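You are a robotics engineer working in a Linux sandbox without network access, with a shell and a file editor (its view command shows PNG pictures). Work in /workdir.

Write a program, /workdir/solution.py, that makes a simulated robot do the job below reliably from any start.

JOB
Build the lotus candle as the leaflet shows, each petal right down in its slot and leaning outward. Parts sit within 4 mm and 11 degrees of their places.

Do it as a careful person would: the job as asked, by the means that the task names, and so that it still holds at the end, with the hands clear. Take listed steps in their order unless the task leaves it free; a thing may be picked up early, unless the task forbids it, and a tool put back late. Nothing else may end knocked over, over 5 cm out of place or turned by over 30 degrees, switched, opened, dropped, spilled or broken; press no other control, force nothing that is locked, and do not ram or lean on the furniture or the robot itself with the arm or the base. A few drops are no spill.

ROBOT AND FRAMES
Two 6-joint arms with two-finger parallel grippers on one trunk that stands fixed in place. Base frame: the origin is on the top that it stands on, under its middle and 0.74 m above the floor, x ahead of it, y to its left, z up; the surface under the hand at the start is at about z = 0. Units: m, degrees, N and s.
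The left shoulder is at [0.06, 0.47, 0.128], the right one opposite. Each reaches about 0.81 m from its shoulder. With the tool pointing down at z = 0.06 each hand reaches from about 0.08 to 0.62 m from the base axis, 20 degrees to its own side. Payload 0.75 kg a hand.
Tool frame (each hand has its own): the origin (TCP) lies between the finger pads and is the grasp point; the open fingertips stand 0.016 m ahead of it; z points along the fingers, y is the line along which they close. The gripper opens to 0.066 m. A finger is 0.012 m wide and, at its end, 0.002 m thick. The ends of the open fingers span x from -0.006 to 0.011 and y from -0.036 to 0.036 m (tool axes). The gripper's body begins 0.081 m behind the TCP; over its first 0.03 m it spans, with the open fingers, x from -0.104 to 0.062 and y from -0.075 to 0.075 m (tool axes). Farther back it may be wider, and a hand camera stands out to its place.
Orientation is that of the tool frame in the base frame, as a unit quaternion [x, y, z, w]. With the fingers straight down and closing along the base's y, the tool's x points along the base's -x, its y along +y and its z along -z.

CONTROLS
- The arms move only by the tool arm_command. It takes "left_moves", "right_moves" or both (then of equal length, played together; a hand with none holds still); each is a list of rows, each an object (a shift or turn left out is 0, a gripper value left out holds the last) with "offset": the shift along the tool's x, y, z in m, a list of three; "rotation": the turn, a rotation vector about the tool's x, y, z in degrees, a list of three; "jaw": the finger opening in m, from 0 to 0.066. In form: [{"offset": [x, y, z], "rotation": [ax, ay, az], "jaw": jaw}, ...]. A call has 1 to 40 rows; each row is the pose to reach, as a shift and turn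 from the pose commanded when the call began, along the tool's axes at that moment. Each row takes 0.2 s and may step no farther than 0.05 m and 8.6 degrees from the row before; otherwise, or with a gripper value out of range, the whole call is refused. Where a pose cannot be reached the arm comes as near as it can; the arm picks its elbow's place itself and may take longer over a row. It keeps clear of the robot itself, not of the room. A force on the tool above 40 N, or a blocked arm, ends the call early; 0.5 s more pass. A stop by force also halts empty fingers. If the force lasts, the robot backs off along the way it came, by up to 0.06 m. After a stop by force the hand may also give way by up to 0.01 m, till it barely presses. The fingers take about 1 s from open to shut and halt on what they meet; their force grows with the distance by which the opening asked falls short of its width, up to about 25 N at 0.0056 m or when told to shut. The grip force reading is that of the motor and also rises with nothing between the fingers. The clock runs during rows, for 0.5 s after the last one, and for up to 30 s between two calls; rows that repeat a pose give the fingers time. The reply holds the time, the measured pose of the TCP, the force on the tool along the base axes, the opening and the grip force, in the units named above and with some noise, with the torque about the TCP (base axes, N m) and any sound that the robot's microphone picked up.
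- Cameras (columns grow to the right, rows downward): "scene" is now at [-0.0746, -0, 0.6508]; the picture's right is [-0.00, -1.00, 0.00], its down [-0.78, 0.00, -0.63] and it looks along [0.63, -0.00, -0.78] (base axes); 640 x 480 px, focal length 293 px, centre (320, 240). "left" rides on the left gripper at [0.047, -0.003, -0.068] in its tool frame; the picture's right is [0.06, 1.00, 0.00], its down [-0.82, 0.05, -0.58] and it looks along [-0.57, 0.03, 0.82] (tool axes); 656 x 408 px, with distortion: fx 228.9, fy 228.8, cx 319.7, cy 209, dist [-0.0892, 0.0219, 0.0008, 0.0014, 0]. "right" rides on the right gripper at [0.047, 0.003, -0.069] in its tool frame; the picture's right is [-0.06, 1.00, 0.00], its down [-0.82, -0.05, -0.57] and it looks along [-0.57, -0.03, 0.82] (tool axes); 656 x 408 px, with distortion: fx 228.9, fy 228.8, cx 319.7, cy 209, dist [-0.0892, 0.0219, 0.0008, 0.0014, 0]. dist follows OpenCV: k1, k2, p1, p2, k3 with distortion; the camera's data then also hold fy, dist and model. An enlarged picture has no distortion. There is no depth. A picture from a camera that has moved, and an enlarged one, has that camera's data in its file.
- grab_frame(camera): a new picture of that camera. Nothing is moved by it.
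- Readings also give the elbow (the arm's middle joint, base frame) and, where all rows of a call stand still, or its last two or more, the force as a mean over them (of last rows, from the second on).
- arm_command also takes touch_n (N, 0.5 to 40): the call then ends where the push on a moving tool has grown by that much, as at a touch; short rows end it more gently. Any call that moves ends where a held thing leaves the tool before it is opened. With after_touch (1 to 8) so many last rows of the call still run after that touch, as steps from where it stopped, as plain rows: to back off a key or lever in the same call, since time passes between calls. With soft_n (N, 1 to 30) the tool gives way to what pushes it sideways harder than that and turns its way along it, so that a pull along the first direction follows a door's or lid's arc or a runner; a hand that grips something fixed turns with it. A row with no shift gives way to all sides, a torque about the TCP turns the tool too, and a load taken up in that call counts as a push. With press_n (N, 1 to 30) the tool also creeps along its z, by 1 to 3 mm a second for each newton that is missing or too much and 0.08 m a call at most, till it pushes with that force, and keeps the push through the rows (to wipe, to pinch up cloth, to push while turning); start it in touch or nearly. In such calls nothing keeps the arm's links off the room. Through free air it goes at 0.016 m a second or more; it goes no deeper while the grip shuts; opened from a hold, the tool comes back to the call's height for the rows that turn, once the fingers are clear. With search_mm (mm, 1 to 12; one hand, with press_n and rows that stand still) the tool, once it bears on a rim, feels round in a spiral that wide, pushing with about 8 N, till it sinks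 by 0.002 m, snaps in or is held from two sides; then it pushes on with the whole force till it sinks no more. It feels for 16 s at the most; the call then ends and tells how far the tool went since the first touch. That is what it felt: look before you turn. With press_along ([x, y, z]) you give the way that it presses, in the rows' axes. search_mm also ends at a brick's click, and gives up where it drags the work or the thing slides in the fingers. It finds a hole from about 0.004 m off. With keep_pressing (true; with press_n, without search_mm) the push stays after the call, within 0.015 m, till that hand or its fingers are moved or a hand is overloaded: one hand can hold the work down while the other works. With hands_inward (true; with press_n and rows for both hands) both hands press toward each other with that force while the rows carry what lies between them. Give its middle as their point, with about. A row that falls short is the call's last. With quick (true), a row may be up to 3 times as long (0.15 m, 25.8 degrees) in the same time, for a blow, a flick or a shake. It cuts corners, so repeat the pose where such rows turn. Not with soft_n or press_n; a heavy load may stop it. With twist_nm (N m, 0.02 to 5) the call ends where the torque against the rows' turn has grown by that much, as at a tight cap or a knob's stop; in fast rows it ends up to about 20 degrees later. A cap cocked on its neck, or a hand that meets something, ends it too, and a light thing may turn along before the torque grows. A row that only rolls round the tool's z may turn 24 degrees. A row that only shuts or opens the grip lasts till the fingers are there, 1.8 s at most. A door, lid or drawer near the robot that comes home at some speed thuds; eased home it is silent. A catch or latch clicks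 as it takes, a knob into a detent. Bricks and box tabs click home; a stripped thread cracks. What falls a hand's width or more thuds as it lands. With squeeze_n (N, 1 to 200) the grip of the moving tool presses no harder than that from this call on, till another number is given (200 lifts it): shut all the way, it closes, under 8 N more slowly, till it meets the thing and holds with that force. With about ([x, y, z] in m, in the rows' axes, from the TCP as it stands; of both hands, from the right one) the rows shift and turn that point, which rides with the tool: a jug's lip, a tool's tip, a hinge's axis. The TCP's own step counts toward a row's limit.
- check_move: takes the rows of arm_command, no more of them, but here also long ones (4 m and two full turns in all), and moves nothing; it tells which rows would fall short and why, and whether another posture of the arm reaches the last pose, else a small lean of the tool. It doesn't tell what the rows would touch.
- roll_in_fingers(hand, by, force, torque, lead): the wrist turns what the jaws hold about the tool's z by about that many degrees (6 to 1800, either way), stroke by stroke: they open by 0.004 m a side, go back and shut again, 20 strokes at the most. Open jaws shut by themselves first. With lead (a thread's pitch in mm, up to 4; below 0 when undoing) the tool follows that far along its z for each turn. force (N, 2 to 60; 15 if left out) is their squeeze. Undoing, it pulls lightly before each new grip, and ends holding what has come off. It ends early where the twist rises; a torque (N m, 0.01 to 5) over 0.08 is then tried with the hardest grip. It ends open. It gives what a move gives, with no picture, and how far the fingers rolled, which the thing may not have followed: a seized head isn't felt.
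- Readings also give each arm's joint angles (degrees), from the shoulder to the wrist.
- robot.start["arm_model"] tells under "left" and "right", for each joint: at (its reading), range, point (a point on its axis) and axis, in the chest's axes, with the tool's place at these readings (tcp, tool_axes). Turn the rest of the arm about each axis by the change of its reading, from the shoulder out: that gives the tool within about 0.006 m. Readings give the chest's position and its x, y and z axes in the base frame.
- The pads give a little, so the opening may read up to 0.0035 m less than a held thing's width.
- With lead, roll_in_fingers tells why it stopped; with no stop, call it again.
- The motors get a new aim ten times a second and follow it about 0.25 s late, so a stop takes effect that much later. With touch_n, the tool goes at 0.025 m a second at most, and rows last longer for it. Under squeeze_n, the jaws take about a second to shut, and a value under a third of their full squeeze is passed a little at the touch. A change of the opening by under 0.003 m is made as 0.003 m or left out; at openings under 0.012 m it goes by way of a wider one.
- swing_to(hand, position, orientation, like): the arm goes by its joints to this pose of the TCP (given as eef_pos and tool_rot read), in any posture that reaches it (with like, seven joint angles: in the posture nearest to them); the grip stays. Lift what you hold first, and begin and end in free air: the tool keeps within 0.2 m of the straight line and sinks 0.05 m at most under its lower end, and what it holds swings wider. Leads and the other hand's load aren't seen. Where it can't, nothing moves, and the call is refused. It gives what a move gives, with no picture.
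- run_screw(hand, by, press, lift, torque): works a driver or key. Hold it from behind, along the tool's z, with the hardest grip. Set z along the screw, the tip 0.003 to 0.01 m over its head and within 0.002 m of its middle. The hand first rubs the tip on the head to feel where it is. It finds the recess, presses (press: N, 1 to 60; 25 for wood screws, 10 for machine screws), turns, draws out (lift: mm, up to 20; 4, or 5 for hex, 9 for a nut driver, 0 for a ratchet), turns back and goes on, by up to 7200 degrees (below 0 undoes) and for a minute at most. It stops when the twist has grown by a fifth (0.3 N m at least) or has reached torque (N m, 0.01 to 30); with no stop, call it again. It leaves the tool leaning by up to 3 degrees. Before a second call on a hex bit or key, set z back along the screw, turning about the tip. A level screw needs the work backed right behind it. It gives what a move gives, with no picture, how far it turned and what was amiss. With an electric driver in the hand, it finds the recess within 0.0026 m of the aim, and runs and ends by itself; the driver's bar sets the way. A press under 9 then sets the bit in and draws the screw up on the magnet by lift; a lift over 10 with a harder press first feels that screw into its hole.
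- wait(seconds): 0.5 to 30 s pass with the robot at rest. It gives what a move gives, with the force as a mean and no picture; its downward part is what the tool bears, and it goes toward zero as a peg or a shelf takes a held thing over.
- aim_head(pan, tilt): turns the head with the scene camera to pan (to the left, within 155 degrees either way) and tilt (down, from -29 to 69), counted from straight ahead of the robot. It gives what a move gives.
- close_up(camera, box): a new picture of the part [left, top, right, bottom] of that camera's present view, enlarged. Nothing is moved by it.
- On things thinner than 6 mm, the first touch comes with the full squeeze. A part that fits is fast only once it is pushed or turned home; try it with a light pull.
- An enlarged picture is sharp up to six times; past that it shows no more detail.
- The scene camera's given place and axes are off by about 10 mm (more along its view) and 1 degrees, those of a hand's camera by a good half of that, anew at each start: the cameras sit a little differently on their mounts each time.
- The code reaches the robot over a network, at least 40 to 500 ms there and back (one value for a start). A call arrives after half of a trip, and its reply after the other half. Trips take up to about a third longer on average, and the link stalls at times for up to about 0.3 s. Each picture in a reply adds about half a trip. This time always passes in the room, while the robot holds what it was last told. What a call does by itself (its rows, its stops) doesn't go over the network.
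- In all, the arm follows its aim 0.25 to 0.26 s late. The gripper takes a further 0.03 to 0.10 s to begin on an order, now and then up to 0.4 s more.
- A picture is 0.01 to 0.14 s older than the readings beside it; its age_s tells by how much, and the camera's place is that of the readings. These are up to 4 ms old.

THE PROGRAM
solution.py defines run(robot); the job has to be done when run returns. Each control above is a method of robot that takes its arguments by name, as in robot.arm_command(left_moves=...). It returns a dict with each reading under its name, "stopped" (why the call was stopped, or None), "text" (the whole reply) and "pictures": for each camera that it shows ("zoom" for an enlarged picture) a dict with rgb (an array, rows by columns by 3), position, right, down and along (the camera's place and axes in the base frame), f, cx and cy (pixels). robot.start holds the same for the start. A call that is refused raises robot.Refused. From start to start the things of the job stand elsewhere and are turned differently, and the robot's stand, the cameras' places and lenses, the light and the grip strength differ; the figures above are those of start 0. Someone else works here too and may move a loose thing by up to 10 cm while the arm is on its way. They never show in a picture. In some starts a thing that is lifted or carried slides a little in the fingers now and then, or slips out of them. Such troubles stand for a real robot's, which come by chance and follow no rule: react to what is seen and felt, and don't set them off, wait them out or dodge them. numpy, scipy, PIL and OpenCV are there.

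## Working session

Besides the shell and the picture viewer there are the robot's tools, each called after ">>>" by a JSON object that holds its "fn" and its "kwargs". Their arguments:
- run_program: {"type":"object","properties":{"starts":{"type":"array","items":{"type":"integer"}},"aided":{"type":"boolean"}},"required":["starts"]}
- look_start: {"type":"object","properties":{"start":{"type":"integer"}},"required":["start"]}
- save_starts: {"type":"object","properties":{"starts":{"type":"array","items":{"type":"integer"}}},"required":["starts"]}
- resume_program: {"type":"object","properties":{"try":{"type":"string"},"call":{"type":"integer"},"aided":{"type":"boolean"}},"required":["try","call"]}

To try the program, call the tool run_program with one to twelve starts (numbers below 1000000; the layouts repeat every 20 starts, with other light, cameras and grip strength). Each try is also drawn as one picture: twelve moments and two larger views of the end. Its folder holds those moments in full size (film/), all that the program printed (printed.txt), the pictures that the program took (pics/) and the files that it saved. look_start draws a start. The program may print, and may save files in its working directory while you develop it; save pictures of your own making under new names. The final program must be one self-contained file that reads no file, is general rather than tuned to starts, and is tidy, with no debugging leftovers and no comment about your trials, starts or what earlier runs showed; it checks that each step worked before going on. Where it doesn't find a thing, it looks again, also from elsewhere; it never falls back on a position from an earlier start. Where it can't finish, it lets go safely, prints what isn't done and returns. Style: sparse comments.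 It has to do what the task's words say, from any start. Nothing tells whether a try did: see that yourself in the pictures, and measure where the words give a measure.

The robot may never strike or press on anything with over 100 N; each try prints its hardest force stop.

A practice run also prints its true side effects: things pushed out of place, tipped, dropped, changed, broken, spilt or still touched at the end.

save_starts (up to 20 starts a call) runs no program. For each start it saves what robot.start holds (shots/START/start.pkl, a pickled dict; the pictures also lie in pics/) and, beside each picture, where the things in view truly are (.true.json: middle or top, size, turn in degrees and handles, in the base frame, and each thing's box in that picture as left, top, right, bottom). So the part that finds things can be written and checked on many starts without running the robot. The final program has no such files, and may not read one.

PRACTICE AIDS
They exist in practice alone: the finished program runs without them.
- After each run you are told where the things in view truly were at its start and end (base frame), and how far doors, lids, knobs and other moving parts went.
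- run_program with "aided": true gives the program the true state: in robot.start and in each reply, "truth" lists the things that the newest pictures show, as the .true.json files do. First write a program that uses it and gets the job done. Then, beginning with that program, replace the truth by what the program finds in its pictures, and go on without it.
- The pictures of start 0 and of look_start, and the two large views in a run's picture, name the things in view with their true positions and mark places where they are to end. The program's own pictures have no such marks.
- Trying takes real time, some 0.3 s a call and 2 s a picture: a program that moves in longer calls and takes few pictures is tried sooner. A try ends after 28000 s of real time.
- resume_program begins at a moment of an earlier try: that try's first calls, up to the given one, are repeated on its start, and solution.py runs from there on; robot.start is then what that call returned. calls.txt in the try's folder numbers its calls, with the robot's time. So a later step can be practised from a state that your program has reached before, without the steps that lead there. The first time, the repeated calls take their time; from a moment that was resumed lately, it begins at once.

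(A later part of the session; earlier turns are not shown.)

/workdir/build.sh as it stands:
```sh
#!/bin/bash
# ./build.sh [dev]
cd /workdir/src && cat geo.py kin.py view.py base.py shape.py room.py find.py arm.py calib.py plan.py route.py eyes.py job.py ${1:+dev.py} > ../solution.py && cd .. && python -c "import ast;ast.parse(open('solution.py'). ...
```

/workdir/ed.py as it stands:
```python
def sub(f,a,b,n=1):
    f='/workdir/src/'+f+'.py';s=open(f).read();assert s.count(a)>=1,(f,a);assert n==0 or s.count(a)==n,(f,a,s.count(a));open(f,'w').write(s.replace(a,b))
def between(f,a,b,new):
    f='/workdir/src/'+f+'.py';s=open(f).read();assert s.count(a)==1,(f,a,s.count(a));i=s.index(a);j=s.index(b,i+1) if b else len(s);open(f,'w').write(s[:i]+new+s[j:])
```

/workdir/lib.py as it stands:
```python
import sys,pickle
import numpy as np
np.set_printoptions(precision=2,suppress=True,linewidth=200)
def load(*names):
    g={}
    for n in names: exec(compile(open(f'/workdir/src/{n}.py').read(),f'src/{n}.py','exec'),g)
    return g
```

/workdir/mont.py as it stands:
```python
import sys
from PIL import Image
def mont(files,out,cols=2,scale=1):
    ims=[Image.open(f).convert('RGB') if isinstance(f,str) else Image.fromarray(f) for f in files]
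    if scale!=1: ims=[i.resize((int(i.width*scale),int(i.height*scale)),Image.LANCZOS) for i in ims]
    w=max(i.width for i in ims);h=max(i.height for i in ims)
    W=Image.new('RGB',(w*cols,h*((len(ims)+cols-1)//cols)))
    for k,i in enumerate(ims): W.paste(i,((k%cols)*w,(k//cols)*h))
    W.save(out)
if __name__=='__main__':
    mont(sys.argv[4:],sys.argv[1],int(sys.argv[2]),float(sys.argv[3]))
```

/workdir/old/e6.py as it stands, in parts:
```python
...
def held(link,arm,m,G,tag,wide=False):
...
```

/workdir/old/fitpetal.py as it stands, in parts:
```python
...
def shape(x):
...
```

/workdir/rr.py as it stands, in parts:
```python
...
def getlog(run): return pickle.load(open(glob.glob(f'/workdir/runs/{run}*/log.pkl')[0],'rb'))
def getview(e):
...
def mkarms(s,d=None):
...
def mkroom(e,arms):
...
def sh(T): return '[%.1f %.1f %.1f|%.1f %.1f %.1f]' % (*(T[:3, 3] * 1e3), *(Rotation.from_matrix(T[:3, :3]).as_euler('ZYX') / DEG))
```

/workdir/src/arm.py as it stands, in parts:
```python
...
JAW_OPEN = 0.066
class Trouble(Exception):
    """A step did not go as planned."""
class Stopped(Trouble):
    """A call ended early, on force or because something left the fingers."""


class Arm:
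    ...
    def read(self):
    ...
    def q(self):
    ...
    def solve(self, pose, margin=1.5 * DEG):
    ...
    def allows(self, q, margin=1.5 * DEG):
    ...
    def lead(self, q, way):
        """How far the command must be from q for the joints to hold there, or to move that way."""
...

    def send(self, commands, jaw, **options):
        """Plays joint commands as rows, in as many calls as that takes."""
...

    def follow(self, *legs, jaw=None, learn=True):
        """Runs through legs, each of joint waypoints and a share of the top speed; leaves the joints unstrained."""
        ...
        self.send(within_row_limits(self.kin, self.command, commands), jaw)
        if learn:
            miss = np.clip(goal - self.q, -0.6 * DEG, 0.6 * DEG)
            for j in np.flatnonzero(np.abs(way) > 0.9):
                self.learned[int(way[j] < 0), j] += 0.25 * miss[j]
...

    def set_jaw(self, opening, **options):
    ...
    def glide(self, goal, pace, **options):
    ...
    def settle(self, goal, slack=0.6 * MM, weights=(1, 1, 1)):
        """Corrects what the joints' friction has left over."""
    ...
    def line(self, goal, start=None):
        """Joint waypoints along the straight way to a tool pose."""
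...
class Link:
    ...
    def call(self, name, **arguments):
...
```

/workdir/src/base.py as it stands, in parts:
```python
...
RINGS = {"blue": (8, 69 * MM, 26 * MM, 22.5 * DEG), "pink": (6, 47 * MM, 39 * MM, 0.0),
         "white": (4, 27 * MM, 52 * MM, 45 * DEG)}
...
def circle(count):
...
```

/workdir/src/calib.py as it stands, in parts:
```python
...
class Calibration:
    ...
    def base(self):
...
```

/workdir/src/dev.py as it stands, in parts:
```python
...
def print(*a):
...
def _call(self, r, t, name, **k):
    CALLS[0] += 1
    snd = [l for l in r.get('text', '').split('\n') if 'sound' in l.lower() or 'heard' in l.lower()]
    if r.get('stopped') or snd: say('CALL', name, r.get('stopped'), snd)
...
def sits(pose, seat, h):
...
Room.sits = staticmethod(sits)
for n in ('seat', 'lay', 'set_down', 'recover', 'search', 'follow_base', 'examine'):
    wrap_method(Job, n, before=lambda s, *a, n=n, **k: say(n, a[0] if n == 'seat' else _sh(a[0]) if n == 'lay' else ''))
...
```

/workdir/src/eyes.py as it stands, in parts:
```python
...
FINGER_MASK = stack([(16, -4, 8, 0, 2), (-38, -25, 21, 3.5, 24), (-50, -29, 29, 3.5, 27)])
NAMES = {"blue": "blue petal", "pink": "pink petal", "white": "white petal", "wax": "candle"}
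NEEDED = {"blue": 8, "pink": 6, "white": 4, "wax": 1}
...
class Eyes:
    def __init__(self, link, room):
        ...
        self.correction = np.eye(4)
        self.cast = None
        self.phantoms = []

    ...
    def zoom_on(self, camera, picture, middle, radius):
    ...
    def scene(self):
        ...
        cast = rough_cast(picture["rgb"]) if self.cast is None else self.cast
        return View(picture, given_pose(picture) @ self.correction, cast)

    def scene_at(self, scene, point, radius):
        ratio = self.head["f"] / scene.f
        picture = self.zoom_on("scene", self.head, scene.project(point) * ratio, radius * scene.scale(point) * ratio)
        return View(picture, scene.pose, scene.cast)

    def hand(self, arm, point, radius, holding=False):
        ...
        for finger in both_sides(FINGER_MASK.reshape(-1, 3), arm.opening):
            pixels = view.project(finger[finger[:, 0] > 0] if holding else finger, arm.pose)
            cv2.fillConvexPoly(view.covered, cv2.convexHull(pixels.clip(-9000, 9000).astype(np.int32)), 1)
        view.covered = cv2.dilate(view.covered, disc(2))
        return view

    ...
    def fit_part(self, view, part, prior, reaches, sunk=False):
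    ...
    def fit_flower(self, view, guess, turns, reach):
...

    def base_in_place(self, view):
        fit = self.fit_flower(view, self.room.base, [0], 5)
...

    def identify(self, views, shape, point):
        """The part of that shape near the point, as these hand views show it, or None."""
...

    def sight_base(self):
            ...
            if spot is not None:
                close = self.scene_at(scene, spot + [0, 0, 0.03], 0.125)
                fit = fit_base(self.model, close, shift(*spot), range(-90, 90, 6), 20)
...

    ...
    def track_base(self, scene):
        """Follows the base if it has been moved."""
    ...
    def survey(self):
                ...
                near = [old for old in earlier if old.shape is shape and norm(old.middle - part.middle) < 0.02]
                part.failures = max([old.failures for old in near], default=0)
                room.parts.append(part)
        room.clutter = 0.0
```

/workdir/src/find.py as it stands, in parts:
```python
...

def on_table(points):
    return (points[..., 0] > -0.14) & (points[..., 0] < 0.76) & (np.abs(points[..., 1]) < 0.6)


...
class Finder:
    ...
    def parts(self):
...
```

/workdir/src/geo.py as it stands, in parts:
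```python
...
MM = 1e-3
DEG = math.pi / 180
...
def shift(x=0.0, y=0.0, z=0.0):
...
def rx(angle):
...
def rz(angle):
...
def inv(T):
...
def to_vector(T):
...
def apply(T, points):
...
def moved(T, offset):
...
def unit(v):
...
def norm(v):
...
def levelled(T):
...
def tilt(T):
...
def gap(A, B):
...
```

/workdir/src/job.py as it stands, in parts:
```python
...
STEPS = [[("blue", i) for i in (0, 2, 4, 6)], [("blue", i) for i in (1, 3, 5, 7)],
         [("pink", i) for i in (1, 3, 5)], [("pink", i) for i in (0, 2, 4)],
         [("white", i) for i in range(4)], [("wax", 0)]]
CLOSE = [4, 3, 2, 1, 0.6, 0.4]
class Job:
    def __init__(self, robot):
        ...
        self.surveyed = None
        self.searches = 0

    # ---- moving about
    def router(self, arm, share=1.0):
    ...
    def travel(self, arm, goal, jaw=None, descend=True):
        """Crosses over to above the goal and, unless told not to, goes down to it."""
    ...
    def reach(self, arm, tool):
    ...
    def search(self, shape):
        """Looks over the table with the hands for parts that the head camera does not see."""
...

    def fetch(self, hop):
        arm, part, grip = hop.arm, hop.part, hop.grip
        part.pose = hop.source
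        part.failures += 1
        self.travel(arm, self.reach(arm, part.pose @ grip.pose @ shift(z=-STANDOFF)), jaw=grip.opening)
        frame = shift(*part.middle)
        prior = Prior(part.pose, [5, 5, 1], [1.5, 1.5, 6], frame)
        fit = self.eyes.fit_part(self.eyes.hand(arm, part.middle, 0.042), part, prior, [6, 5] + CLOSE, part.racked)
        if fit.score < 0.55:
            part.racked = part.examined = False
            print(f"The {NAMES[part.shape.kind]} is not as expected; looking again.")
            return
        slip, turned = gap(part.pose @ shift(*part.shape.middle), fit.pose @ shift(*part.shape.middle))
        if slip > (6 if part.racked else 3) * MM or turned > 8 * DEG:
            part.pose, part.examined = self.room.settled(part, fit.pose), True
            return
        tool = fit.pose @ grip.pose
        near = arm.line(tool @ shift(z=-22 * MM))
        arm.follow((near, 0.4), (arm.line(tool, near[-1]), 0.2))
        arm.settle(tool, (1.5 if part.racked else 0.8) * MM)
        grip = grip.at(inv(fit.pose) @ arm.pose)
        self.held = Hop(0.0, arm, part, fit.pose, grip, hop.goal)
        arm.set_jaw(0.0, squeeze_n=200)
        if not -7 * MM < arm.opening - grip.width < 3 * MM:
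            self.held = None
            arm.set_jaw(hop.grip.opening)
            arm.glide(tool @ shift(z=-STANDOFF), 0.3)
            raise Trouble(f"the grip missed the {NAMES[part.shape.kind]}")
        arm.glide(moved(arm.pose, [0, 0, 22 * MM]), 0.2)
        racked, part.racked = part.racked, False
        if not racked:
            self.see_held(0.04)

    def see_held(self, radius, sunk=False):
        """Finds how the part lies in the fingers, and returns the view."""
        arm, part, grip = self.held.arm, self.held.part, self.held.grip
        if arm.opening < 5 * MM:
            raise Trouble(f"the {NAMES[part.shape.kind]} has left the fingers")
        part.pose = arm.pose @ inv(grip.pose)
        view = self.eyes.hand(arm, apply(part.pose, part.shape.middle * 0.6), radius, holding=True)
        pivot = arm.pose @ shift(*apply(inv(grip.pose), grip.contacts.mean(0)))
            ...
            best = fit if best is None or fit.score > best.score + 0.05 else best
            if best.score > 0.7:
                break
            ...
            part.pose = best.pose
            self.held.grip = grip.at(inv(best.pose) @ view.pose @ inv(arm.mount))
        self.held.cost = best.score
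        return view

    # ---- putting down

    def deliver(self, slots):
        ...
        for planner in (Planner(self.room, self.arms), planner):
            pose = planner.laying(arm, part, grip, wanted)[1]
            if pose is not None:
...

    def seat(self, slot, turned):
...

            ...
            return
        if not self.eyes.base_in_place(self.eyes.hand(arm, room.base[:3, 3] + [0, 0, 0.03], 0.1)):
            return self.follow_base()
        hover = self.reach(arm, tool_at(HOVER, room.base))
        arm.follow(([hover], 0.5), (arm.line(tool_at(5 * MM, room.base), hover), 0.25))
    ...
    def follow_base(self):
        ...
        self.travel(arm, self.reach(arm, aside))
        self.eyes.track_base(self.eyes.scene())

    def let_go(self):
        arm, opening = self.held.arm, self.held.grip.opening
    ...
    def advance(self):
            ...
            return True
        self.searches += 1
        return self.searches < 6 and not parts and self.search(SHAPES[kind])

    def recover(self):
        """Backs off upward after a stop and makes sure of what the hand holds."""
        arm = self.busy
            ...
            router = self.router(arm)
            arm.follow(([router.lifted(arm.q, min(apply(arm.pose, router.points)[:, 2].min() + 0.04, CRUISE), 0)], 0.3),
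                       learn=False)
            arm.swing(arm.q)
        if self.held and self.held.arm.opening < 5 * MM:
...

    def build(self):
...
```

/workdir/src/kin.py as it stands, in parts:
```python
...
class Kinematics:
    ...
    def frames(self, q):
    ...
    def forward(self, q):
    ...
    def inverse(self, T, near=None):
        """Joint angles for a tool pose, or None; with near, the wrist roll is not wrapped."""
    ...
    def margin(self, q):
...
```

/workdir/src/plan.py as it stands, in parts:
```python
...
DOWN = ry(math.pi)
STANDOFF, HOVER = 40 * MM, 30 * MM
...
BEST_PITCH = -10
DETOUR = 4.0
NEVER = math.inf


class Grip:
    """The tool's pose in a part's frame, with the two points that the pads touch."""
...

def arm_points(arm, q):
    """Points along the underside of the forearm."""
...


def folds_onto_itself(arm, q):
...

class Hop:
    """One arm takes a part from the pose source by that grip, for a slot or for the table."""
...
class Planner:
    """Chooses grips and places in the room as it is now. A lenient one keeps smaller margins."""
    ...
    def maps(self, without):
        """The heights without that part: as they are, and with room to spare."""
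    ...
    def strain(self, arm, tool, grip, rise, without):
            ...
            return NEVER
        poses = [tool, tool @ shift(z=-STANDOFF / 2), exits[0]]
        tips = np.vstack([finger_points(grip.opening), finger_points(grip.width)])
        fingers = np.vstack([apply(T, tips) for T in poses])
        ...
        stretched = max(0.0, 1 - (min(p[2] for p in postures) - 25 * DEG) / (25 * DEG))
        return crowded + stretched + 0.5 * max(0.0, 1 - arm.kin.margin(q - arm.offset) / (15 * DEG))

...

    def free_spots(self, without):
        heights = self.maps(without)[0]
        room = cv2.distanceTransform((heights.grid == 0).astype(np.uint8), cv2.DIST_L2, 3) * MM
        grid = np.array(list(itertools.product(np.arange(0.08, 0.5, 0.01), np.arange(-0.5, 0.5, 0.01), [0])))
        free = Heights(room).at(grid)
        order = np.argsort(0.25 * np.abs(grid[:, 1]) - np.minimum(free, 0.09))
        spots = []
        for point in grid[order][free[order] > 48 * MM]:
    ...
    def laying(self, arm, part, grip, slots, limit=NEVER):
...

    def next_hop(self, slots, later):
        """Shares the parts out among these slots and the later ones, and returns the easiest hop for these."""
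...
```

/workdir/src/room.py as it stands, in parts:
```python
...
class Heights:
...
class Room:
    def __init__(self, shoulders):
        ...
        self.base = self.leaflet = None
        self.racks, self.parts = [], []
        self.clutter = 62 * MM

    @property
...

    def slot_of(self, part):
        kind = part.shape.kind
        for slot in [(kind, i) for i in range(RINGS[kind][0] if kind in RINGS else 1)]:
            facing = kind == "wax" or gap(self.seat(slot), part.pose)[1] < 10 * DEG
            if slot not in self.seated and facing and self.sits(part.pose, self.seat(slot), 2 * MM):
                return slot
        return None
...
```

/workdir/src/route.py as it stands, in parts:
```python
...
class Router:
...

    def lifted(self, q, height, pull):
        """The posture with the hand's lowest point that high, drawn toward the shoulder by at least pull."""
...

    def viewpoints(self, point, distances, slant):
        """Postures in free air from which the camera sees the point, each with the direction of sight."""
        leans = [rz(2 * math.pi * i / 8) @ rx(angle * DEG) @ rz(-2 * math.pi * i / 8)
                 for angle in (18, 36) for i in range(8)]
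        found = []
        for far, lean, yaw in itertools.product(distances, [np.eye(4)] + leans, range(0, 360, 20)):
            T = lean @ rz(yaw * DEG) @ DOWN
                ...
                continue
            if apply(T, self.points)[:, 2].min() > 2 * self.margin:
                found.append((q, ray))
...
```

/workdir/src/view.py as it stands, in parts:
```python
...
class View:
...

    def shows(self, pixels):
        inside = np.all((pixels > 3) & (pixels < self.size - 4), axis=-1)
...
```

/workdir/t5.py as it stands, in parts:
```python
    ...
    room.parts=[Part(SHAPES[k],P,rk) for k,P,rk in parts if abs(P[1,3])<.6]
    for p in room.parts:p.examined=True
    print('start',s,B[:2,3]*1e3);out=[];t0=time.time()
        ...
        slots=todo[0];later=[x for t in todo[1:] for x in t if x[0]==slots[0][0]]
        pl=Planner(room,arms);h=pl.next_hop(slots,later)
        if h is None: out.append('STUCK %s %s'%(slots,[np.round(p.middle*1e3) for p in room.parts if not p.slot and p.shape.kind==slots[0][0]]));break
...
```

```bash
cd /workdir && python - <<'E'
from ed import *
between('route','    def lifted(','    def viewpoints(','''    def lifted(self, q, height, pull=0.0, swerve=0.0):
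        """The posture with the hand's lowest point that high, drawn toward the shoulder or off that line."""
        kin = self.arm.kin
        T = kin.forward(q)
        inward = unit((kin.shoulder - kin.frames(q)[4][:3, 3]) * [1, 1, 0])
        offset = apply(rz(swerve), inward * pull) + [0, 0, max(height - apply(T, self.points)[:, 2].min(), 0.0)]
        for extra in (0, 0.01, 0.02, 0.035, 0.05, 0.08):
            high = kin.inverse(moved(T, offset + inward * extra), q)
            if self.arm.allows(high, 0.5 * DEG) and not folds_onto_itself(self.arm, high):
                return high
        high = q.copy()
        while apply(kin.forward(high), self.points)[:, 2].min() < height and high[1] > -80 * DEG:
            high[1] -= 2 * DEG
        return high

    def exits(self, q):
        """High postures that the hand reaches from q without touching anything, the plainest first."""
        allowed = min(self.clearance(self.tight, q, q), 0.0) - 1.5 * MM
        sidesteps = [(0, 0)] + list(itertools.product((0.04, 0.1), np.array([0, 70, -70, 140, -140]) * DEG))
        for rise, (pull, swerve) in itertools.product((0, 0.03, 0.07, 0.14), sidesteps):
            high = self.lifted(q, CRUISE + rise, pull, swerve)
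            if self.clearance(self.roomy, high, high) > 0 and self.clearance(self.tight, q, high) > allowed:
                if not pull or leeway(self.arm, high) > DOUBT:
                    yield high

    def way(self, goal):
        """The two high postures between which the hand crosses over to the goal."""
        for count in (1, 50):
            firsts, lasts = (list(itertools.islice(self.exits(q), count)) for q in (self.arm.q, goal))
            for i, j in sorted(itertools.product(range(len(firsts)), range(len(lasts))), key=sum)[:400]:
                if self.clearance(self.roomy, firsts[i], lasts[j]) > 0:
                    return firsts[i], lasts[j]
        return None

''')
sub('route','''            if apply(T, self.points)[:, 2].min() > 2 * self.margin:''','''            if apply(T, self.points)[:, 2].min() > 2 * self.margin and leeway(self.arm, q) > DOUBT:''')
sub('plan','''class Hop:''','''def leeway(arm, q, opening=JAW_OPEN):
    """The hand's room toward the foot of its own arm; with less than DOUBT the robot may hold it back."""
    points = apply(arm.kin.forward(q - arm.offset), np.vstack([HAND_POINTS, finger_points(opening)]))
    return np.linalg.norm(points - arm.kin.shoulder + [0, 0, 0.1], axis=1).min() - 97 * MM


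class Hop:''')
sub('plan','DETOUR = 4.0\n','DETOUR = 4.0\nDOUBT = 30 * MM\n')
sub('plan','''        poses = [tool, tool @ shift(z=-STANDOFF / 2), exits[0]]
''','''        room = min(leeway(arm, p, grip.opening) for p in postures[:2])
        if room < 0 or any(far < 7 * MM and turned < 14 * DEG for far, turned in (gap(tool, T) for T in self.room.vain)):
            return NEVER
        poses = [tool, tool @ shift(z=-STANDOFF / 2), exits[0]]
''')
sub('plan','''        return crowded + stretched + 0.5 * max(0.0, 1 - arm.kin.margin(q - arm.offset) / (15 * DEG))''',
'''        cramped = 4 * max(0.0, 1 - room / DOUBT) + 0.5 * max(0.0, 1 - arm.kin.margin(q - arm.offset) / (15 * DEG))
        return crowded + stretched + cramped''')
sub('plan','''        order = np.argsort(0.25''','''        free *= np.min([np.linalg.norm(grid - shoulder, axis=1) for shoulder in self.room.shoulders], 0) > 0.24
        order = np.argsort(0.25''')
sub('room','''        self.racks, self.parts = [], []
''','''        self.racks, self.parts = [], []
        self.vain = []  # tool poses from which a grip has failed
''')
# arm
between('arm','    def send(self','    def follow(','''    def rows(self, commands):
        origin = inv(self.kin.forward(self.command))
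        steps = [to_vector(origin @ self.kin.forward(command)) for command in commands[:40]]
        return [{"offset": v[:3].tolist(), "rotation": (v[3:] / DEG).tolist()}
                for v in itertools.takewhile(lambda v: norm(v[3:]) < 172 * DEG, steps)]

    def would_fall_short(self, postures):
        rows = self.rows([q - self.offset for q in postures])
        return "fall short" in self.link.call("check_move", **{self.side + "_moves": rows})["text"]

    def lose_command(self, reason):
        self.command = self.read + self.lead(self.q, np.zeros(6))
        raise Stopped(reason)

    def send(self, commands, jaw, **options):
        """Plays joint commands as rows, in as many calls as that takes."""
        while commands:
            rows = self.rows(commands)
            if jaw is not None:
                rows[0]["jaw"] = self.jaw = float(min(jaw, JAW_OPEN))
            reply = self.link.call("arm_command", **{self.side + "_moves": rows}, **options)
            self.command, commands = commands[len(rows) - 1], commands[len(rows):]
            if reply["stopped"]:
                self.lose_command(reply["stopped"])

''')
sub('arm','''        if learn:
            miss = np.clip(goal - self.q, -0.6 * DEG, 0.6 * DEG)
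''','''        if gap(self.pose, self.kin.forward(goal))[0] > 25 * MM:
            self.lose_command(f"the {self.side} arm fell short")
        if learn and np.abs(goal - self.q).max() < 2 * DEG:
            miss = np.clip(goal - self.q, -0.6 * DEG, 0.6 * DEG)
''')
sub('arm','''    """A call ended early, on force or because something left the fingers."""''','''    """A move ended early: on force, short of its goal or because something left the fingers."""''')
# eyes
sub('eyes','''        return View(picture, given_pose(picture) @ self.correction, cast)
''','''        self.overview = View(picture, given_pose(picture) @ self.correction, cast)
        return self.overview
''')
sub('eyes','''        self.cast = None
''','''        self.cast = self.overview = None
''')
sub('eyes','''    def scene_at(self, scene, point, radius):
        ratio = self.head["f"] / scene.f
        picture = self.zoom_on("scene", self.head, scene.project(point) * ratio, radius * scene.scale(point) * ratio)
        return View(picture, scene.pose, scene.cast)
''','''    def scene_at(self, point, radius, arm=None):
        """The head camera's view of what lies within radius of the point, with that arm covered."""
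        scene = self.overview
        ratio = self.head["f"] / scene.f
        picture = self.zoom_on("scene", self.head, scene.project(point) * ratio, radius * scene.scale(point) * ratio)
        view = View(picture, scene.pose, scene.cast)
        if arm:
            joints = [T[:3, 3] + BALL * 45 * MM for T in arm.kin.frames(arm.q)[1:5]]
            hand = apply(arm.pose, np.vstack([HAND_POINTS, finger_points(arm.opening)]))
            for points in (hand, np.vstack(joints[:2]), np.vstack(joints[1:])):
                view.cover(view.project(points))
        return view
''')
sub('eyes','self.scene_at(scene, ','self.scene_at(',0)
sub('eyes','''            pixels = view.project(finger[finger[:, 0] > 0] if holding else finger, arm.pose)
            cv2.fillConvexPoly(view.covered, cv2.convexHull(pixels.clip(-9000, 9000).astype(np.int32)), 1)
''','''            view.cover(view.project(finger[finger[:, 0] > 0] if holding else finger, arm.pose))
''')
sub('eyes','NAMES = {','BALL = unit(np.array([p for p in itertools.product((-1, 0, 1), repeat=3) if any(p)], float))\nNAMES = {')
sub('view','''    def shows(self''','''    def cover(self, pixels):
        cv2.fillConvexPoly(self.covered, cv2.convexHull(pixels.clip(-9000, 9000).astype(np.int32)), 1)

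    def shows(self''')
between('eyes','    def base_in_place(','    def identify(','''    def base_in_place(self, arm):
        """Whether that hand's camera, or else the head's, shows the base about where it was."""
        middle = self.room.base[:3, 3] + [0, 0, 0.035]
        for look in (lambda: self.hand(arm, middle, 0.1), lambda: self.scene_at(middle, 0.13, arm)):
            fit = self.fit_flower(look(), self.room.base, [0], 5)
            if fit.score > 0.45 and fit.count > 40:
                far, turned = gap(self.room.base, levelled(fit.pose))
                if far > 2.5 * MM or turned > 1.5 * DEG:
                    self.room.move_base(levelled(fit.pose))
                return True
        return False

''')
sub('eyes','''                part.failures = max([old.failures for old in near], default=0)
                room.parts.append(part)
''','''                part.failures = max([old.failures for old in near], default=0)
                same = [old for old in near if old.examined and not old.slot and gap(old.pose, part.pose)[1] < 15 * DEG
                        and norm((old.middle - part.middle)[:2]) < 6 * MM]
                room.parts.append(same[0] if same else part)
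''')
# job
between('job','    def fetch(','    def see_held(','''    def fetch(self, hop):
        arm, part, grip, room = hop.arm, hop.part, hop.grip, self.room
        part.pose = hop.source
        tool = part.pose @ grip.pose
        postures = [self.reach(arm, T) for T in (tool @ shift(z=-STANDOFF), tool)]
        if min(leeway(arm, q, grip.opening) for q in postures) < DOUBT:
            self.travel(arm, postures[0], jaw=grip.opening, descend=False)
            if arm.would_fall_short(postures):
                room.vain.append(tool)
                return
        part.failures += 1
        self.travel(arm, postures[0], jaw=grip.opening)
        prior = Prior(part.pose, [5, 5, 2], [1.5, 1.5, 6], shift(*part.middle))
        fit = self.eyes.fit_part(self.eyes.hand(arm, part.middle, 0.042), part, prior, [6, 5] + CLOSE, part.racked)
        if fit.score < 0.55:
            part.racked = part.examined = False
            print(f"The {NAMES[part.shape.kind]} is not as expected; looking again.")
            return
        slip = apply(fit.pose, part.shape.middle) - part.middle
        if norm(slip[:2]) > (6 if part.racked else 3.5) * MM or gap(part.pose, fit.pose)[1] > 8 * DEG:
            part.pose, part.examined = room.settled(part, fit.pose), True
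            return
        planned, tool = tool, fit.pose @ grip.pose
        try:
            self.grasp(hop, fit.pose, tool)
        except Trouble:
            room.vain.append(planned)
            part.racked = part.examined = False
            raise
        arm.glide(moved(arm.pose, [0, 0, 22 * MM]), 0.2)
        racked, part.racked = part.racked, False
        if not racked:
            self.see_held(0.04)

    def grasp(self, hop, source, tool):
        arm, part = hop.arm, hop.part
        near = arm.line(tool @ shift(z=-22 * MM))
        arm.follow((near, 0.4), (arm.line(tool, near[-1]), 0.2))
        arm.settle(tool, (1.5 if part.racked else 0.8) * MM)
        if gap(arm.pose, tool)[0] < 5 * MM:
            self.held = Hop(hop.cost, arm, part, source, hop.grip.at(inv(source) @ arm.pose), hop.goal)
            arm.set_jaw(0.0, squeeze_n=200)
            if -7 * MM < arm.opening - hop.grip.width < 3 * MM:
                return
            self.held = None
            arm.set_jaw(hop.grip.opening)
        arm.glide(arm.pose @ shift(z=-STANDOFF), 0.3)
        raise Trouble(f"the grip missed the {NAMES[part.shape.kind]}")

''')
sub('job','''            if best.score > 0.7:''','''            if best.score > 0.58:''')
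sub('job','''inv(best.pose) @ view.pose @ inv(arm.mount))
        self.held.cost = best.score
''','''inv(best.pose) @ arm.pose)
''')
sub('job','''        if not self.eyes.base_in_place(self.eyes.hand(arm, room.base[:3, 3] + [0, 0, 0.03], 0.1)):
            return self.follow_base()
''','''        followed, self.followed = self.followed, False
        if not self.eyes.base_in_place(arm) and not followed:
            return self.follow_base()
''')
sub('job','''        self.eyes.track_base(self.eyes.scene())
''','''        self.eyes.track_base(self.eyes.scene())
        self.followed = True
''')
sub('job','''        self.searches = 0
''','''        self.followed = False
        self.searches = 0
''')
sub('job','''            arm.follow(([router.lifted(arm.q, min(apply(arm.pose, router.points)[:, 2].min() + 0.04, CRUISE), 0)], 0.3),
                       learn=False)
''','''            height = min(apply(arm.pose, router.points)[:, 2].min() + 0.04, CRUISE)
            arm.follow(([router.lifted(arm.q, height)], 0.3), learn=False)
''')
sub('dev',"if 'sound' in l.lower() or 'heard' in l.lower()]","if any(w in l.lower() for w in ('sound', 'heard', 'short', 'reach', 'thud'))]")
E
./build.sh dev; sed -i 's/^for mg in.*/type(arm).q=property(lambda s:q)\nfor mg in(.015,.009,.003):/; /for pull in/,$d' t12.py; echo "    t0=time.time();print(np.round(np.array(r.way(goal))/DEG),time.time()-t0)" >> t12.py; python t12.py; python t5.py 3 4 10 15 16 18
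```

```text
2392 solution.py
[ 72.95  24.17 102.87  48.21  49.33  79.78]
[107.21   2.69 130.78 -48.84  49.62 -68.77]
0.021384962924393746 0.04083125819726562
[[ 59.  12. 102.  41.  67.  80.]
 [107. -13. 132. -41.  60. -82.]] 0.44934868812561035
0.021384962924393746 0.04083125819726562
[[ 59.  12. 102.  41.  67.  80.]
 [107. -13. 132. -41.  60. -82.]] 0.5236036777496338
0.021384962924393746 0.04083125819726562
[[ 68.  14.  99.  41.  62.  88.]
 [107. -13. 132. -41.  60. -82.]] 0.47599029541015625
load 1.2389767169952393 {'blue': (1268, 93), 'pink': (1442, 113), 'white': (1550, 119), 'wax': (72, 7)} 552 1705
start 3 [287. -74.]
   STUCK [('blue', 0), ('blue', 2), ('blue', 4), ('blue', 6)] [array([242., 121.,  42.]), array([307., 196.,  42.]), array([381., 148.,  42.]), array([138., 343.,   8.]), array([233., 261.,  42.]), array([237., 191.,  42.]), array([277., 433.,   8.]), array([312., 126.,  42.])] 6s
start 4 [333.   7.]
   STUCK [('blue', 0), ('blue', 2), ('blue', 4), ('blue', 6)] [array([333., 184.,  42.]), array([267., 327.,  42.]), array([265., 257.,  42.]), array([263., 186.,  42.]), array([335., 254.,  42.]), array([403., 199.,  42.]), array([382., 386.,   8.]), array([550., 224.,  11.])] 7s
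start 10 [290. -94.]
   STUCK [('blue', 0), ('blue', 2), ('blue', 4), ('blue', 6)] [array([274.,  90.,  42.]), array([344.,  91.,  42.]), array([135.,  52.,   8.]), array([199., 297.,   8.]), array([272., 231.,  42.]), array([343., 161.,  42.]), array([414., 109.,  42.]), array([436., 174.,  26.])] 7s
start 15 [290. -50.]
   STUCK [('blue', 0), ('blue', 2), ('blue', 4), ('blue', 6)] [array([224., 140.,  42.]), array([295., 140.,  42.]), array([171., 277.,  42.]), array([224., 210.,  42.]), array([294., 210.,  42.]), array([364., 157.,  42.]), array([283., 387.,   8.]), array([482., 283.,   8.])] 7s
start 16 [350. -88.]
   STUCK [('blue', 0), ('blue', 2), ('blue', 4), ('blue', 6)] [array([257.,  98.,  42.]), array([219., 233.,  42.]), array([238., 166.,  42.]), array([324., 117.,  42.]), array([286., 252.,  42.]), array([305., 184.,  42.]), array([387., 153.,  42.]), array([573., 137.,   8.])] 9s
start 18 [ 340. -114.]
   STUCK [('blue', 0), ('blue', 2), ('blue', 4), ('blue', 6)] [array([240., 183.,  42.]), array([336., 157.,  42.]), array([157., 217.,  42.]), array([301., 218.,  42.]), array([388., 206.,  42.]), array([275., 122.,  42.]), array([263., 326.,  25.]), array([547., 178.,   8.])] 9s
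```

```bash
cd /workdir && sed -i 's/    for p in room.parts:p.examined=True/    room.clutter=0.\n    for p in room.parts:p.examined=True/; s/h=pl.next_hop(slots,later)/h=pl.next_hop(slots,later) or (pl:=Planner(room,arms,True)).next_hop(slots,later)/' t5.py && (python t5.py 3 4 10 & python t5.py 15 16 18; wait)
```

```text
load 1.1988818645477295 {'blue': (1268, 93), 'pink': (1442, 113), 'white': (1550, 119), 'wax': (72, 7)} 552 1705
start 15 [290. -50.]
   Ro>T p-100 k0.0 c1.2 (90,120) | Ro>T p-80 k1.0 c3.8 (90,120) 55s
start 16 [350. -88.]
   Lr>b4 p0 k0.6 c1.5 | Lr>b5 p-40 k0.6 c3.6 | Lo>T p-100 k0.0 c0.2 (129,60) | STUCK [('pink', 0)] [array([ 194., -482.,    7.])] 51s
start 18 [ 340. -114.]
   Rr>b0 p-29 k1.3 c2.3 | Rr>b4 p-40 k0.6 c2.4 | Lr>T p-50 k0.0 c0.7 (139,-59) | Lo>T p-100 k0.0 c1.6 (80,150) | Ro>b5 p-20 k0.3 c1.5 | Rr>T p-50 k1.3 c3.9 (80,-149) 51s
load 1.432560682296753 {'blue': (1268, 93), 'pink': (1442, 113), 'white': (1550, 119), 'wax': (72, 7)} 552 1705
start 3 [287. -74.]
   Lo>b5 p-40 k0.0 c2.3 | Lo>T p-100 k0.0 c1.8 (80,150) | Ro>p2 p-39 k0.0 c3.0 54s
start 4 [333.   7.]
   Lo>b7 p-30 k0.3 c2.4 | Lo>T p-170 k1.0 c3.7 (80,220) 55s
start 10 [290. -94.]
   Lo>b6 p-40 k0.0 c1.7 | Lo>b5 p-30 k0.6 c3.9 | Lo>T p-90 k0.0 c0.2 (80,140) | Ro>p2 p-40 k0.0 c2.3 | STUCK [('pink', 0)] [array([ 232., -441.,   23.])] 57s
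```

```bash
cd /workdir && python - <<'E'
from rr import *
ims=[]
for run,ns in(('017_start10',[20,80]),('017_start16',[20,96,97])):
    d=getlog(run)
    for n in ns:
        v,im=getview(d['log'][n])
        if n==20: im=im[480:860,800:1280];im=cv2.resize(im,None,fx=4/3,fy=4/3)
        ims.append(cv2.resize(im,(640,400)))
mont(ims,'v/a.png',3,.8)
E
```

```text
(no output)
```

View /workdir/v/a.png

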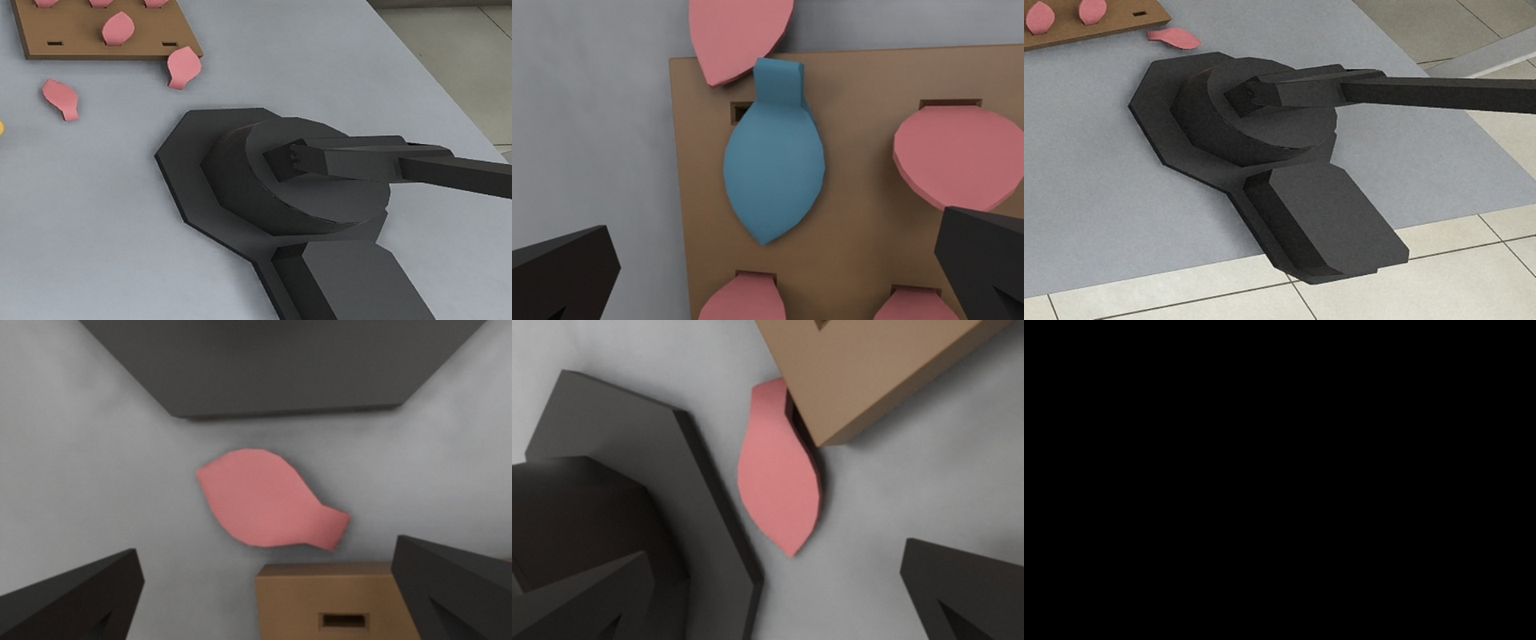

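```bash
cd /workdir && python - <<'E'
from ed import *
sub('plan','''    def free_spots(self, without):
        heights = self.maps(without)[0]
        room = cv2.distanceTransform((heights.grid == 0).astype(np.uint8), cv2.DIST_L2, 3) * MM
        grid = np.array(list(itertools.product(np.arange(0.08, 0.5, 0.01), np.arange(-0.5, 0.5, 0.01), [0])))
        free = Heights(room).at(grid)
        free *= np.min([np.linalg.norm(grid - shoulder, axis=1) for shoulder in self.room.shoulders], 0) > 0.24
        order''','''    def openness(self, without):
        """How far each spot of the table is from whatever stands on it."""
        bare = (self.maps(without)[0].grid == 0).astype(np.uint8)
        return Heights(cv2.distanceTransform(bare, cv2.DIST_L2, 3) * MM)

    def from_shoulders(self, points):
        return np.min([np.linalg.norm((points - shoulder)[..., :2], axis=-1) for shoulder in self.room.shoulders], 0)

    def free_spots(self, without):
        grid = np.array(list(itertools.product(np.arange(0.08, 0.5, 0.01), np.arange(-0.5, 0.5, 0.01), [0])))
        free = self.openness(without).at(grid) * (self.from_shoulders(grid) > 0.24)
        order''')
sub('plan','''    def next_hop(self''','''    def slides(self, part):
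        """Level shifts along which the part is free to slide, each with how open its end is; best first."""
        heights, openness = self.maps(part)[0], self.openness(part)
        points = apply(part.pose, part.shape.cloud)
        snagged = np.sum(points[:, 2] + 2 * MM < heights.at(points))
        found = []
        for way in circle(24):
            for far in np.arange(0.005, 0.16, 0.005):
                end = part.middle + way * far
                if np.sum(points[:, 2] + 2 * MM < heights.at(points + way * far)) > snagged + 3 or not on_table(end, 0.06):
                    break
                if far > 0.025:
                    reach = self.from_shoulders(end)
                    gain = min(openness.at(end), 0.05) + min(reach, 0.22) - max(reach - 0.45, 0) - 0.1 * far
                    found.append((gain, way * far))
        return sorted(found, key=lambda option: -option[0])

    def drag(self, part):
        """An arm, the tool pose in which its shut fingertips bear on the part, and the shift that draws it clear."""
        points = apply(part.pose, part.shape.skin)
        over = points[np.linalg.norm((points - part.middle)[:, :2], axis=1) < 3 * MM]
        top = over[over[:, 2].argmax()]
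        shut = Grip(np.eye(4), np.zeros((2, 3)), 0.0, 0.0)
        tools = []
        for arm, lean, yaw in itertools.product(self.arms, leans((20, 40)), range(0, 360, 30)):
            tool = shift(*top) @ lean @ rz(yaw * DEG) @ DOWN @ shift(-PAD_MIDDLE, 0, -FINGERTIP)
            tools.append((self.strain(arm, tool, shut, STANDOFF, part) + tilt(lean), arm, tool))
        tools = sorted((option for option in tools if option[0] < NEVER), key=lambda option: option[0])[:12]
        for _, offset in self.slides(part)[:60]:
            for _, arm, tool in tools:
                if all(self.strain(arm, moved(tool, offset * share), shut, STANDOFF, part) < NEVER
                       for share in (1, 0.5, 0.25, 0.75, 0.12)):
                    return arm, tool, offset
        return None

    def next_hop(self''')
sub('plan','''def arm_points(''','''def leans(angles):
    """Upright, and tipped by each of these angles (degrees) to eight sides."""
    return [np.eye(4)] + [rz(i * 45 * DEG) @ rx(angle * DEG) @ rz(-i * 45 * DEG) for angle in angles for i in range(8)]


def arm_points(''')
sub('route','''        leans = [rz(2 * math.pi * i / 8) @ rx(angle * DEG) @ rz(-2 * math.pi * i / 8)
                 for angle in (18, 36) for i in range(8)]
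''','')
sub('route','[np.eye(4)] + leans,','leans((18, 36)),')
sub('find','''def on_table(points):
    return (points[..., 0] > -0.14) & (points[..., 0] < 0.76) & (np.abs(points[..., 1]) < 0.6)''','''def on_table(point, inside=0.0):
    return -0.14 + inside < point[0] < 0.76 - inside and abs(point[1]) < 0.6 - inside''')
E
cat > t13.py <<'E'
from rr import *
d=getlog('017_start16');arms=mkarms(16,d);room=mkroom(d['log'][138]['room'],arms)
p=[p for p in room.parts if p.shape.kind=='pink' and not p.slot][0];print(sh(p.pose))
t0=time.time();pl=Planner(room,arms,True);print([(round(g,3),np.round(o*1e3)) for g,o in pl.slides(p)[:5]]);r=pl.drag(p);print(time.time()-t0)
if r: print(r[0].side,sh(r[1]),r[2],r[0].solve(r[1])/DEG,[leeway(r[0],r[0].solve(moved(r[1],r[2]*s)),0) for s in(0,.25,.5,1)])
d=getlog('017_start10');arms=mkarms(10,d);room=mkroom(d['log'][22]['room'],arms)
room.parts=[p for p in room.parts if p.shape.kind!='pink' or p.middle[1]<-.42 and not p.racked]
p=[p for p in room.parts if p.shape.kind=='pink'][0];print(sh(p.pose))
t0=time.time();pl=Planner(room,arms,True);print(pl.detour(p,[('pink',0)]),[(round(g,3),np.round(o*1e3)) for g,o in pl.slides(p)[:5]]);r=pl.drag(p);print(time.time()-t0)
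if r: print(r[0].side,sh(r[1]),r[2],r[0].solve(r[1])/DEG,[leeway(r[0],r[0].solve(moved(r[1],r[2]*s)),0) for s in(0,.25,.5,1)])
E
python t13.py; grep -n "on_table" src/*.py
```

```text
[212.2 -442.7 2.0|-112.4 67.9 -0.6]
[(np.float64(0.211), array([ 16., -58.,   0.])), (np.float64(0.209), array([ 14., -53.,   0.])), (np.float64(0.206), array([-40., 150.,   0.])), (np.float64(0.206), array([ 13., -48.,   0.])), (np.float64(0.204), array([-39., 145.,   0.]))]
0.24324369430541992
right [204.3 -475.9 23.3|180.0 -20.0 180.0] [ 0.02 -0.06  0.  ] [ -1.59  -9.06 146.95  -0.62  62.11  -1.21] [np.float64(0.03089578947267327), np.float64(0.035887438776981806), np.float64(0.040055333532430154), np.float64(0.052513958791453874)]
[206.9 -428.2 -2.2|89.6 -43.3 47.9]
None [(np.float64(0.255), array([-38., 140.,   0.])), (np.float64(0.255), array([-39., 145.,   0.])), (np.float64(0.254), array([-40., 150.,   0.])), (np.float64(0.253), array([-36., 135.,   0.])), (np.float64(0.25), array([-35., 130.,   0.]))]
0.6777584552764893
right [238.6 -440.6 55.9|180.0 0.0 180.0] [-0.04  0.14  0.  ] [  9.36 -23.57 148.36  -0.    55.22   9.36] [np.float64(0.046318240353504625), np.float64(0.04592736343692225), np.float64(0.05402903843176632), np.float64(0.0701338575877122)]
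src/find.py:13:def on_table(point, inside=0.0):
src/find.py:28:        if on_table(point) and 0.003 < area < 0.04:
src/find.py:49:        if on_table(point) and 0.008 < area < 0.07:
src/find.py:109:            if on_table(point) and 1.5e-4 < area < 0.012 and thick.max() > 2.5 * MM * self.view.scale(point):
src/plan.py:290:                if np.sum(points[:, 2] + 2 * MM < heights.at(points + way * far)) > snagged + 3 or not on_table(end, 0.06):
```

```bash
cd /workdir && python - <<'E'
from ed import *
sub('job','''        prior = Prior(part.pose, [5, 5, 2], [1.5, 1.5, 6], shift(*part.middle))
        fit = self.eyes.fit_part(self.eyes.hand(arm, part.middle, 0.042), part, prior, [6, 5] + CLOSE, part.racked)
''','''        fit = self.last_look(arm, part)
''')
sub('job','''    def grasp(self''','''    def last_look(self, arm, part):
        prior = Prior(part.pose, [5, 5, 2], [1.5, 1.5, 6], shift(*part.middle))
        return self.eyes.fit_part(self.eyes.hand(arm, part.middle, 0.042), part, prior, [6, 5] + CLOSE, part.racked)

    def grasp(self''')
sub('job','''    # ---- putting down
''','''    def drag(self, part, arm, tool, offset):
        """Draws a part that no grip fits into the open, under the shut fingertips."""
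        self.room.vain.append(tool)
        self.travel(arm, self.reach(arm, tool @ shift(z=-STANDOFF)), jaw=0.0)
        fit = self.last_look(arm, part)
        if fit.score > 0.55:
            tool = moved(tool, apply(fit.pose, part.shape.middle) - part.middle)
            pressed = moved(tool, [0, 0, -3.5 * MM])
            arm.glide(tool @ shift(z=-10 * MM), 0.3)
            arm.glide(pressed, 0.1, learn=False)
            arm.glide(moved(pressed, offset), 0.15, learn=False)
            arm.glide(moved(tool, offset + [0, 0, STANDOFF]), 0.3)
        part.examined, self.surveyed = False, None

    def make_room(self, part):
        """Frees a part that no grip fits, by dragging it or taking a neighbour away; tells whether it could."""
        planner = Planner(self.room, self.arms, lenient=True)
        part.failures += 1
        drag = planner.drag(part)
        if drag and part.failures % 4:
            self.drag(part, *drag)
            return True
        others = [other for other in self.room.parts if other is not part and not other.slot]
        for other in sorted(others, key=lambda other: norm(other.middle - part.middle)):
            if norm(other.middle - part.middle) < 0.11:
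                hop = planner.detour(other, self.room.free_slots(other.shape.kind)[:1])
                if hop:
                    self.fetch(hop)
                    return True
        return bool(drag)

    # ---- putting down
''')
sub('room','''    def slot_of(self, part):
        kind = part.shape.kind
        for slot in [(kind, i) for i in range(RINGS[kind][0] if kind in RINGS else 1)]:
            facing = kind == "wax" or gap(self.seat(slot), part.pose)[1] < 10 * DEG
            if slot not in self.seated and facing and self.sits(part.pose, self.seat(slot), 2 * MM):
''','''    def free_slots(self, kind):
        return [(kind, i) for i in range(RINGS[kind][0] if kind in RINGS else 1) if (kind, i) not in self.seated]

    def slot_of(self, part):
        for slot in self.free_slots(part.shape.kind):
            facing = slot[0] == "wax" or gap(self.seat(slot), part.pose)[1] < 10 * DEG
            if facing and self.sits(part.pose, self.seat(slot), 2 * MM):
''')
sub('job','''            pose = planner.laying(arm, part, grip, wanted)[1]''','''            pose = planner.laying(arm, part, grip, wanted or self.room.free_slots(part.shape.kind)[:1])[1]''')
sub('job','''        self.searches += 1
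        return self.searches < 6 and not parts and self.search(SHAPES[kind])
''','''        self.searches += 1
        if self.searches > 14:
            return False
        return any(self.make_room(part) for part in parts) or self.search(SHAPES[kind])
''')
sub('dev',"'follow_base', 'examine')","'follow_base', 'examine', 'drag', 'make_room')")
E
cat > build.sh <<'E'
#!/bin/bash
# ./build.sh [dev [extra]]
cd /workdir/src && cat geo.py kin.py view.py base.py shape.py room.py find.py arm.py calib.py plan.py route.py eyes.py job.py ${1:+dev.py} ${2:+$2.py} > ../solution.py && cd .. && python -c "import ast;ast.parse(open('solution.py').read())" && wc -l solution.py
E
cat > src/x1.py <<'E'

# only the loose pink near the right foot
STEPS[:] = [[("pink", 2)], [("wax", 0)]]
_sv = Eyes.survey
def _s(self):
    _sv(self)
    self.room.parts = [p for p in self.room.parts if p.shape.kind != 'pink' or p.slot or (not p.racked and abs(p.middle[1] + .3) > .03)]
Eyes.survey = _s
E
./build.sh dev x1
```

```text
2481 solution.py
```

>>> {"fn": "run_program", "kwargs": {"starts": [16,10]}}

```text
start 16: the program ran to its end; ended at 533 s after 209 calls; force stops 2, the hardest at 43 N; side effects: none; picture: runs/019_start16/film.png
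truly, at the start (base frame, m): lotus base middle [0.35, -0.088, 0.026], turned -99.0 degrees; lotus petal middle [0.221, 0.233, 0.035], turned -75.0 degrees; lotus petal middle [0.239, 0.166, 0.035], turned -75.0 degrees; lotus petal middle [0.258, 0.098, 0.035], turned -75.0 degrees; lotus petal middle [0.288, 0.252, 0.035], turned -75.0 degrees; lotus petal middle [0.307, 0.184, 0.035], turned -75.0 degrees; lotus petal middle [0.325, 0.117, 0.035], turned -75.0 degrees; lotus petal middle [0.569, 0.14, 0.002], turned -134.0 degrees; lotus petal middle [0.388, 0.153, 0.035], turned -75.0 degrees; lotus petal middle [0.243, -0.302, 0.039], turned -86.0 degrees; lotus petal middle [0.248, -0.372, 0.039], turned -86.0 degrees; lotus petal middle [0.195, -0.476, 0.002], turned 158.0 degrees; lotus petal middle [0.313, -0.297, 0.039], turned -86.0 degrees; lotus petal middle [0.318, -0.367, 0.039], turned -86.0 degrees; lotus petal middle [0.322, -0.437, 0.039], turned -86.0 degrees; lotus petal middle [0.376, -0.284, 0.038], turned -86.0 degrees
truly, at the end (base frame, m): lotus base middle [0.35, -0.088, 0.026], turned -99.0 degrees; lotus petal middle [0.221, 0.233, 0.035], turned -75.0 degrees; lotus petal middle [0.239, 0.166, 0.035], turned -75.0 degrees; lotus petal middle [0.258, 0.098, 0.035], turned -75.0 degrees; lotus petal middle [0.288, 0.252, 0.035], turned -75.0 degrees; lotus petal middle [0.307, 0.184, 0.035], turned -75.0 degrees; lotus petal middle [0.325, 0.117, 0.035], turned -75.0 degrees; lotus petal middle [0.569, 0.14, 0.002], turned -134.0 degrees; lotus petal middle [0.388, 0.153, 0.035], turned -75.0 degrees; lotus petal middle [0.243, -0.302, 0.039], turned -86.0 degrees; lotus petal middle [0.248, -0.372, 0.039], turned -86.0 degrees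; lotus petal middle [0.328, -0.032, 0.057], turned 21.0 degrees; lotus petal middle [0.313, -0.297, 0.039], turned -86.0 degrees; lotus petal middle [0.318, -0.367, 0.039], turned -86.0 degrees; lotus petal middle [0.322, -0.437, 0.039], turned -86.0 degrees; lotus petal middle [0.376, -0.284, 0.038], turned -86.0 degrees
Trouble: stopped in row 7 (right hand): the force on the tool passed its limit at 43 N (the readings are from after the stop); the commanded pose is now the measured one
Trouble: the right arm fell short
Trouble: stopped in row 21 (right hand): the force on the tool passed its limit at 40 N (the readings are from after the stop); the commanded pose is now the measured one
The lotus candle is built.
time 529 calls 209 seated 2

start 10: the program ran to its end; ended at 257 s after 115 calls; force stops 0; side effects: none; picture: runs/019_start10/film.png
truly, at the start (base frame, m): lotus base middle [0.29, -0.094, 0.026], turned -90.0 degrees; lotus petal middle [0.276, 0.23, 0.035], turned -90.0 degrees; lotus petal middle [0.14, 0.057, 0.002], turned 129.0 degrees; lotus petal middle [0.276, 0.09, 0.035], turned -90.0 degrees; lotus petal middle [0.202, 0.304, 0.002], turned 180.0 degrees; lotus petal middle [0.346, 0.16, 0.035], turned -90.0 degrees; lotus petal middle [0.346, 0.09, 0.035], turned -90.0 degrees; lotus petal middle [0.439, 0.175, 0.019], turned 118.0 degrees; lotus petal middle [0.416, 0.107, 0.035], turned -90.0 degrees; lotus petal middle [0.189, -0.288, 0.002], turned -82.0 degrees; lotus petal middle [0.281, -0.369, 0.039], turned -93.0 degrees; lotus petal middle [0.227, -0.441, 0.015], turned -114.0 degrees; lotus petal middle [0.355, -0.303, 0.039], turned -93.0 degrees; lotus petal middle [0.351, -0.373, 0.039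], turned -93.0 degrees; lotus petal middle [0.348, -0.443, 0.039], turned -93.0 degrees; lotus petal middle [0.418, -0.297, 0.038], turned -93.0 degrees
truly, at the end (base frame, m): lotus base middle [0.29, -0.094, 0.026], turned -90.0 degrees; lotus petal middle [0.276, 0.23, 0.035], turned -90.0 degrees; lotus petal middle [0.14, 0.057, 0.002], turned 129.0 degrees; lotus petal middle [0.276, 0.09, 0.035], turned -90.0 degrees; lotus petal middle [0.202, 0.304, 0.002], turned 180.0 degrees; lotus petal middle [0.346, 0.16, 0.035], turned -90.0 degrees; lotus petal middle [0.346, 0.09, 0.035], turned -90.0 degrees; lotus petal middle [0.439, 0.175, 0.019], turned 118.0 degrees; lotus petal middle [0.416, 0.107, 0.035], turned -90.0 degrees; lotus petal middle [0.189, -0.288, 0.002], turned -82.0 degrees; lotus petal middle [0.281, -0.369, 0.039], turned -93.0 degrees; lotus petal middle [0.26, -0.042, 0.057], turned 30.0 degrees; lotus petal middle [0.355, -0.303, 0.039], turned -93.0 degrees; lotus petal middle [0.351, -0.373, 0.039], turned -93.0 degrees; lotus petal middle [0.348, -0.443, 0.039], turned -93.0 degrees; lotus petal middle [0.418, -0.297, 0.038], turned -93.0 degrees
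The lotus candle is built.
time 254 calls 115 seated 2
```

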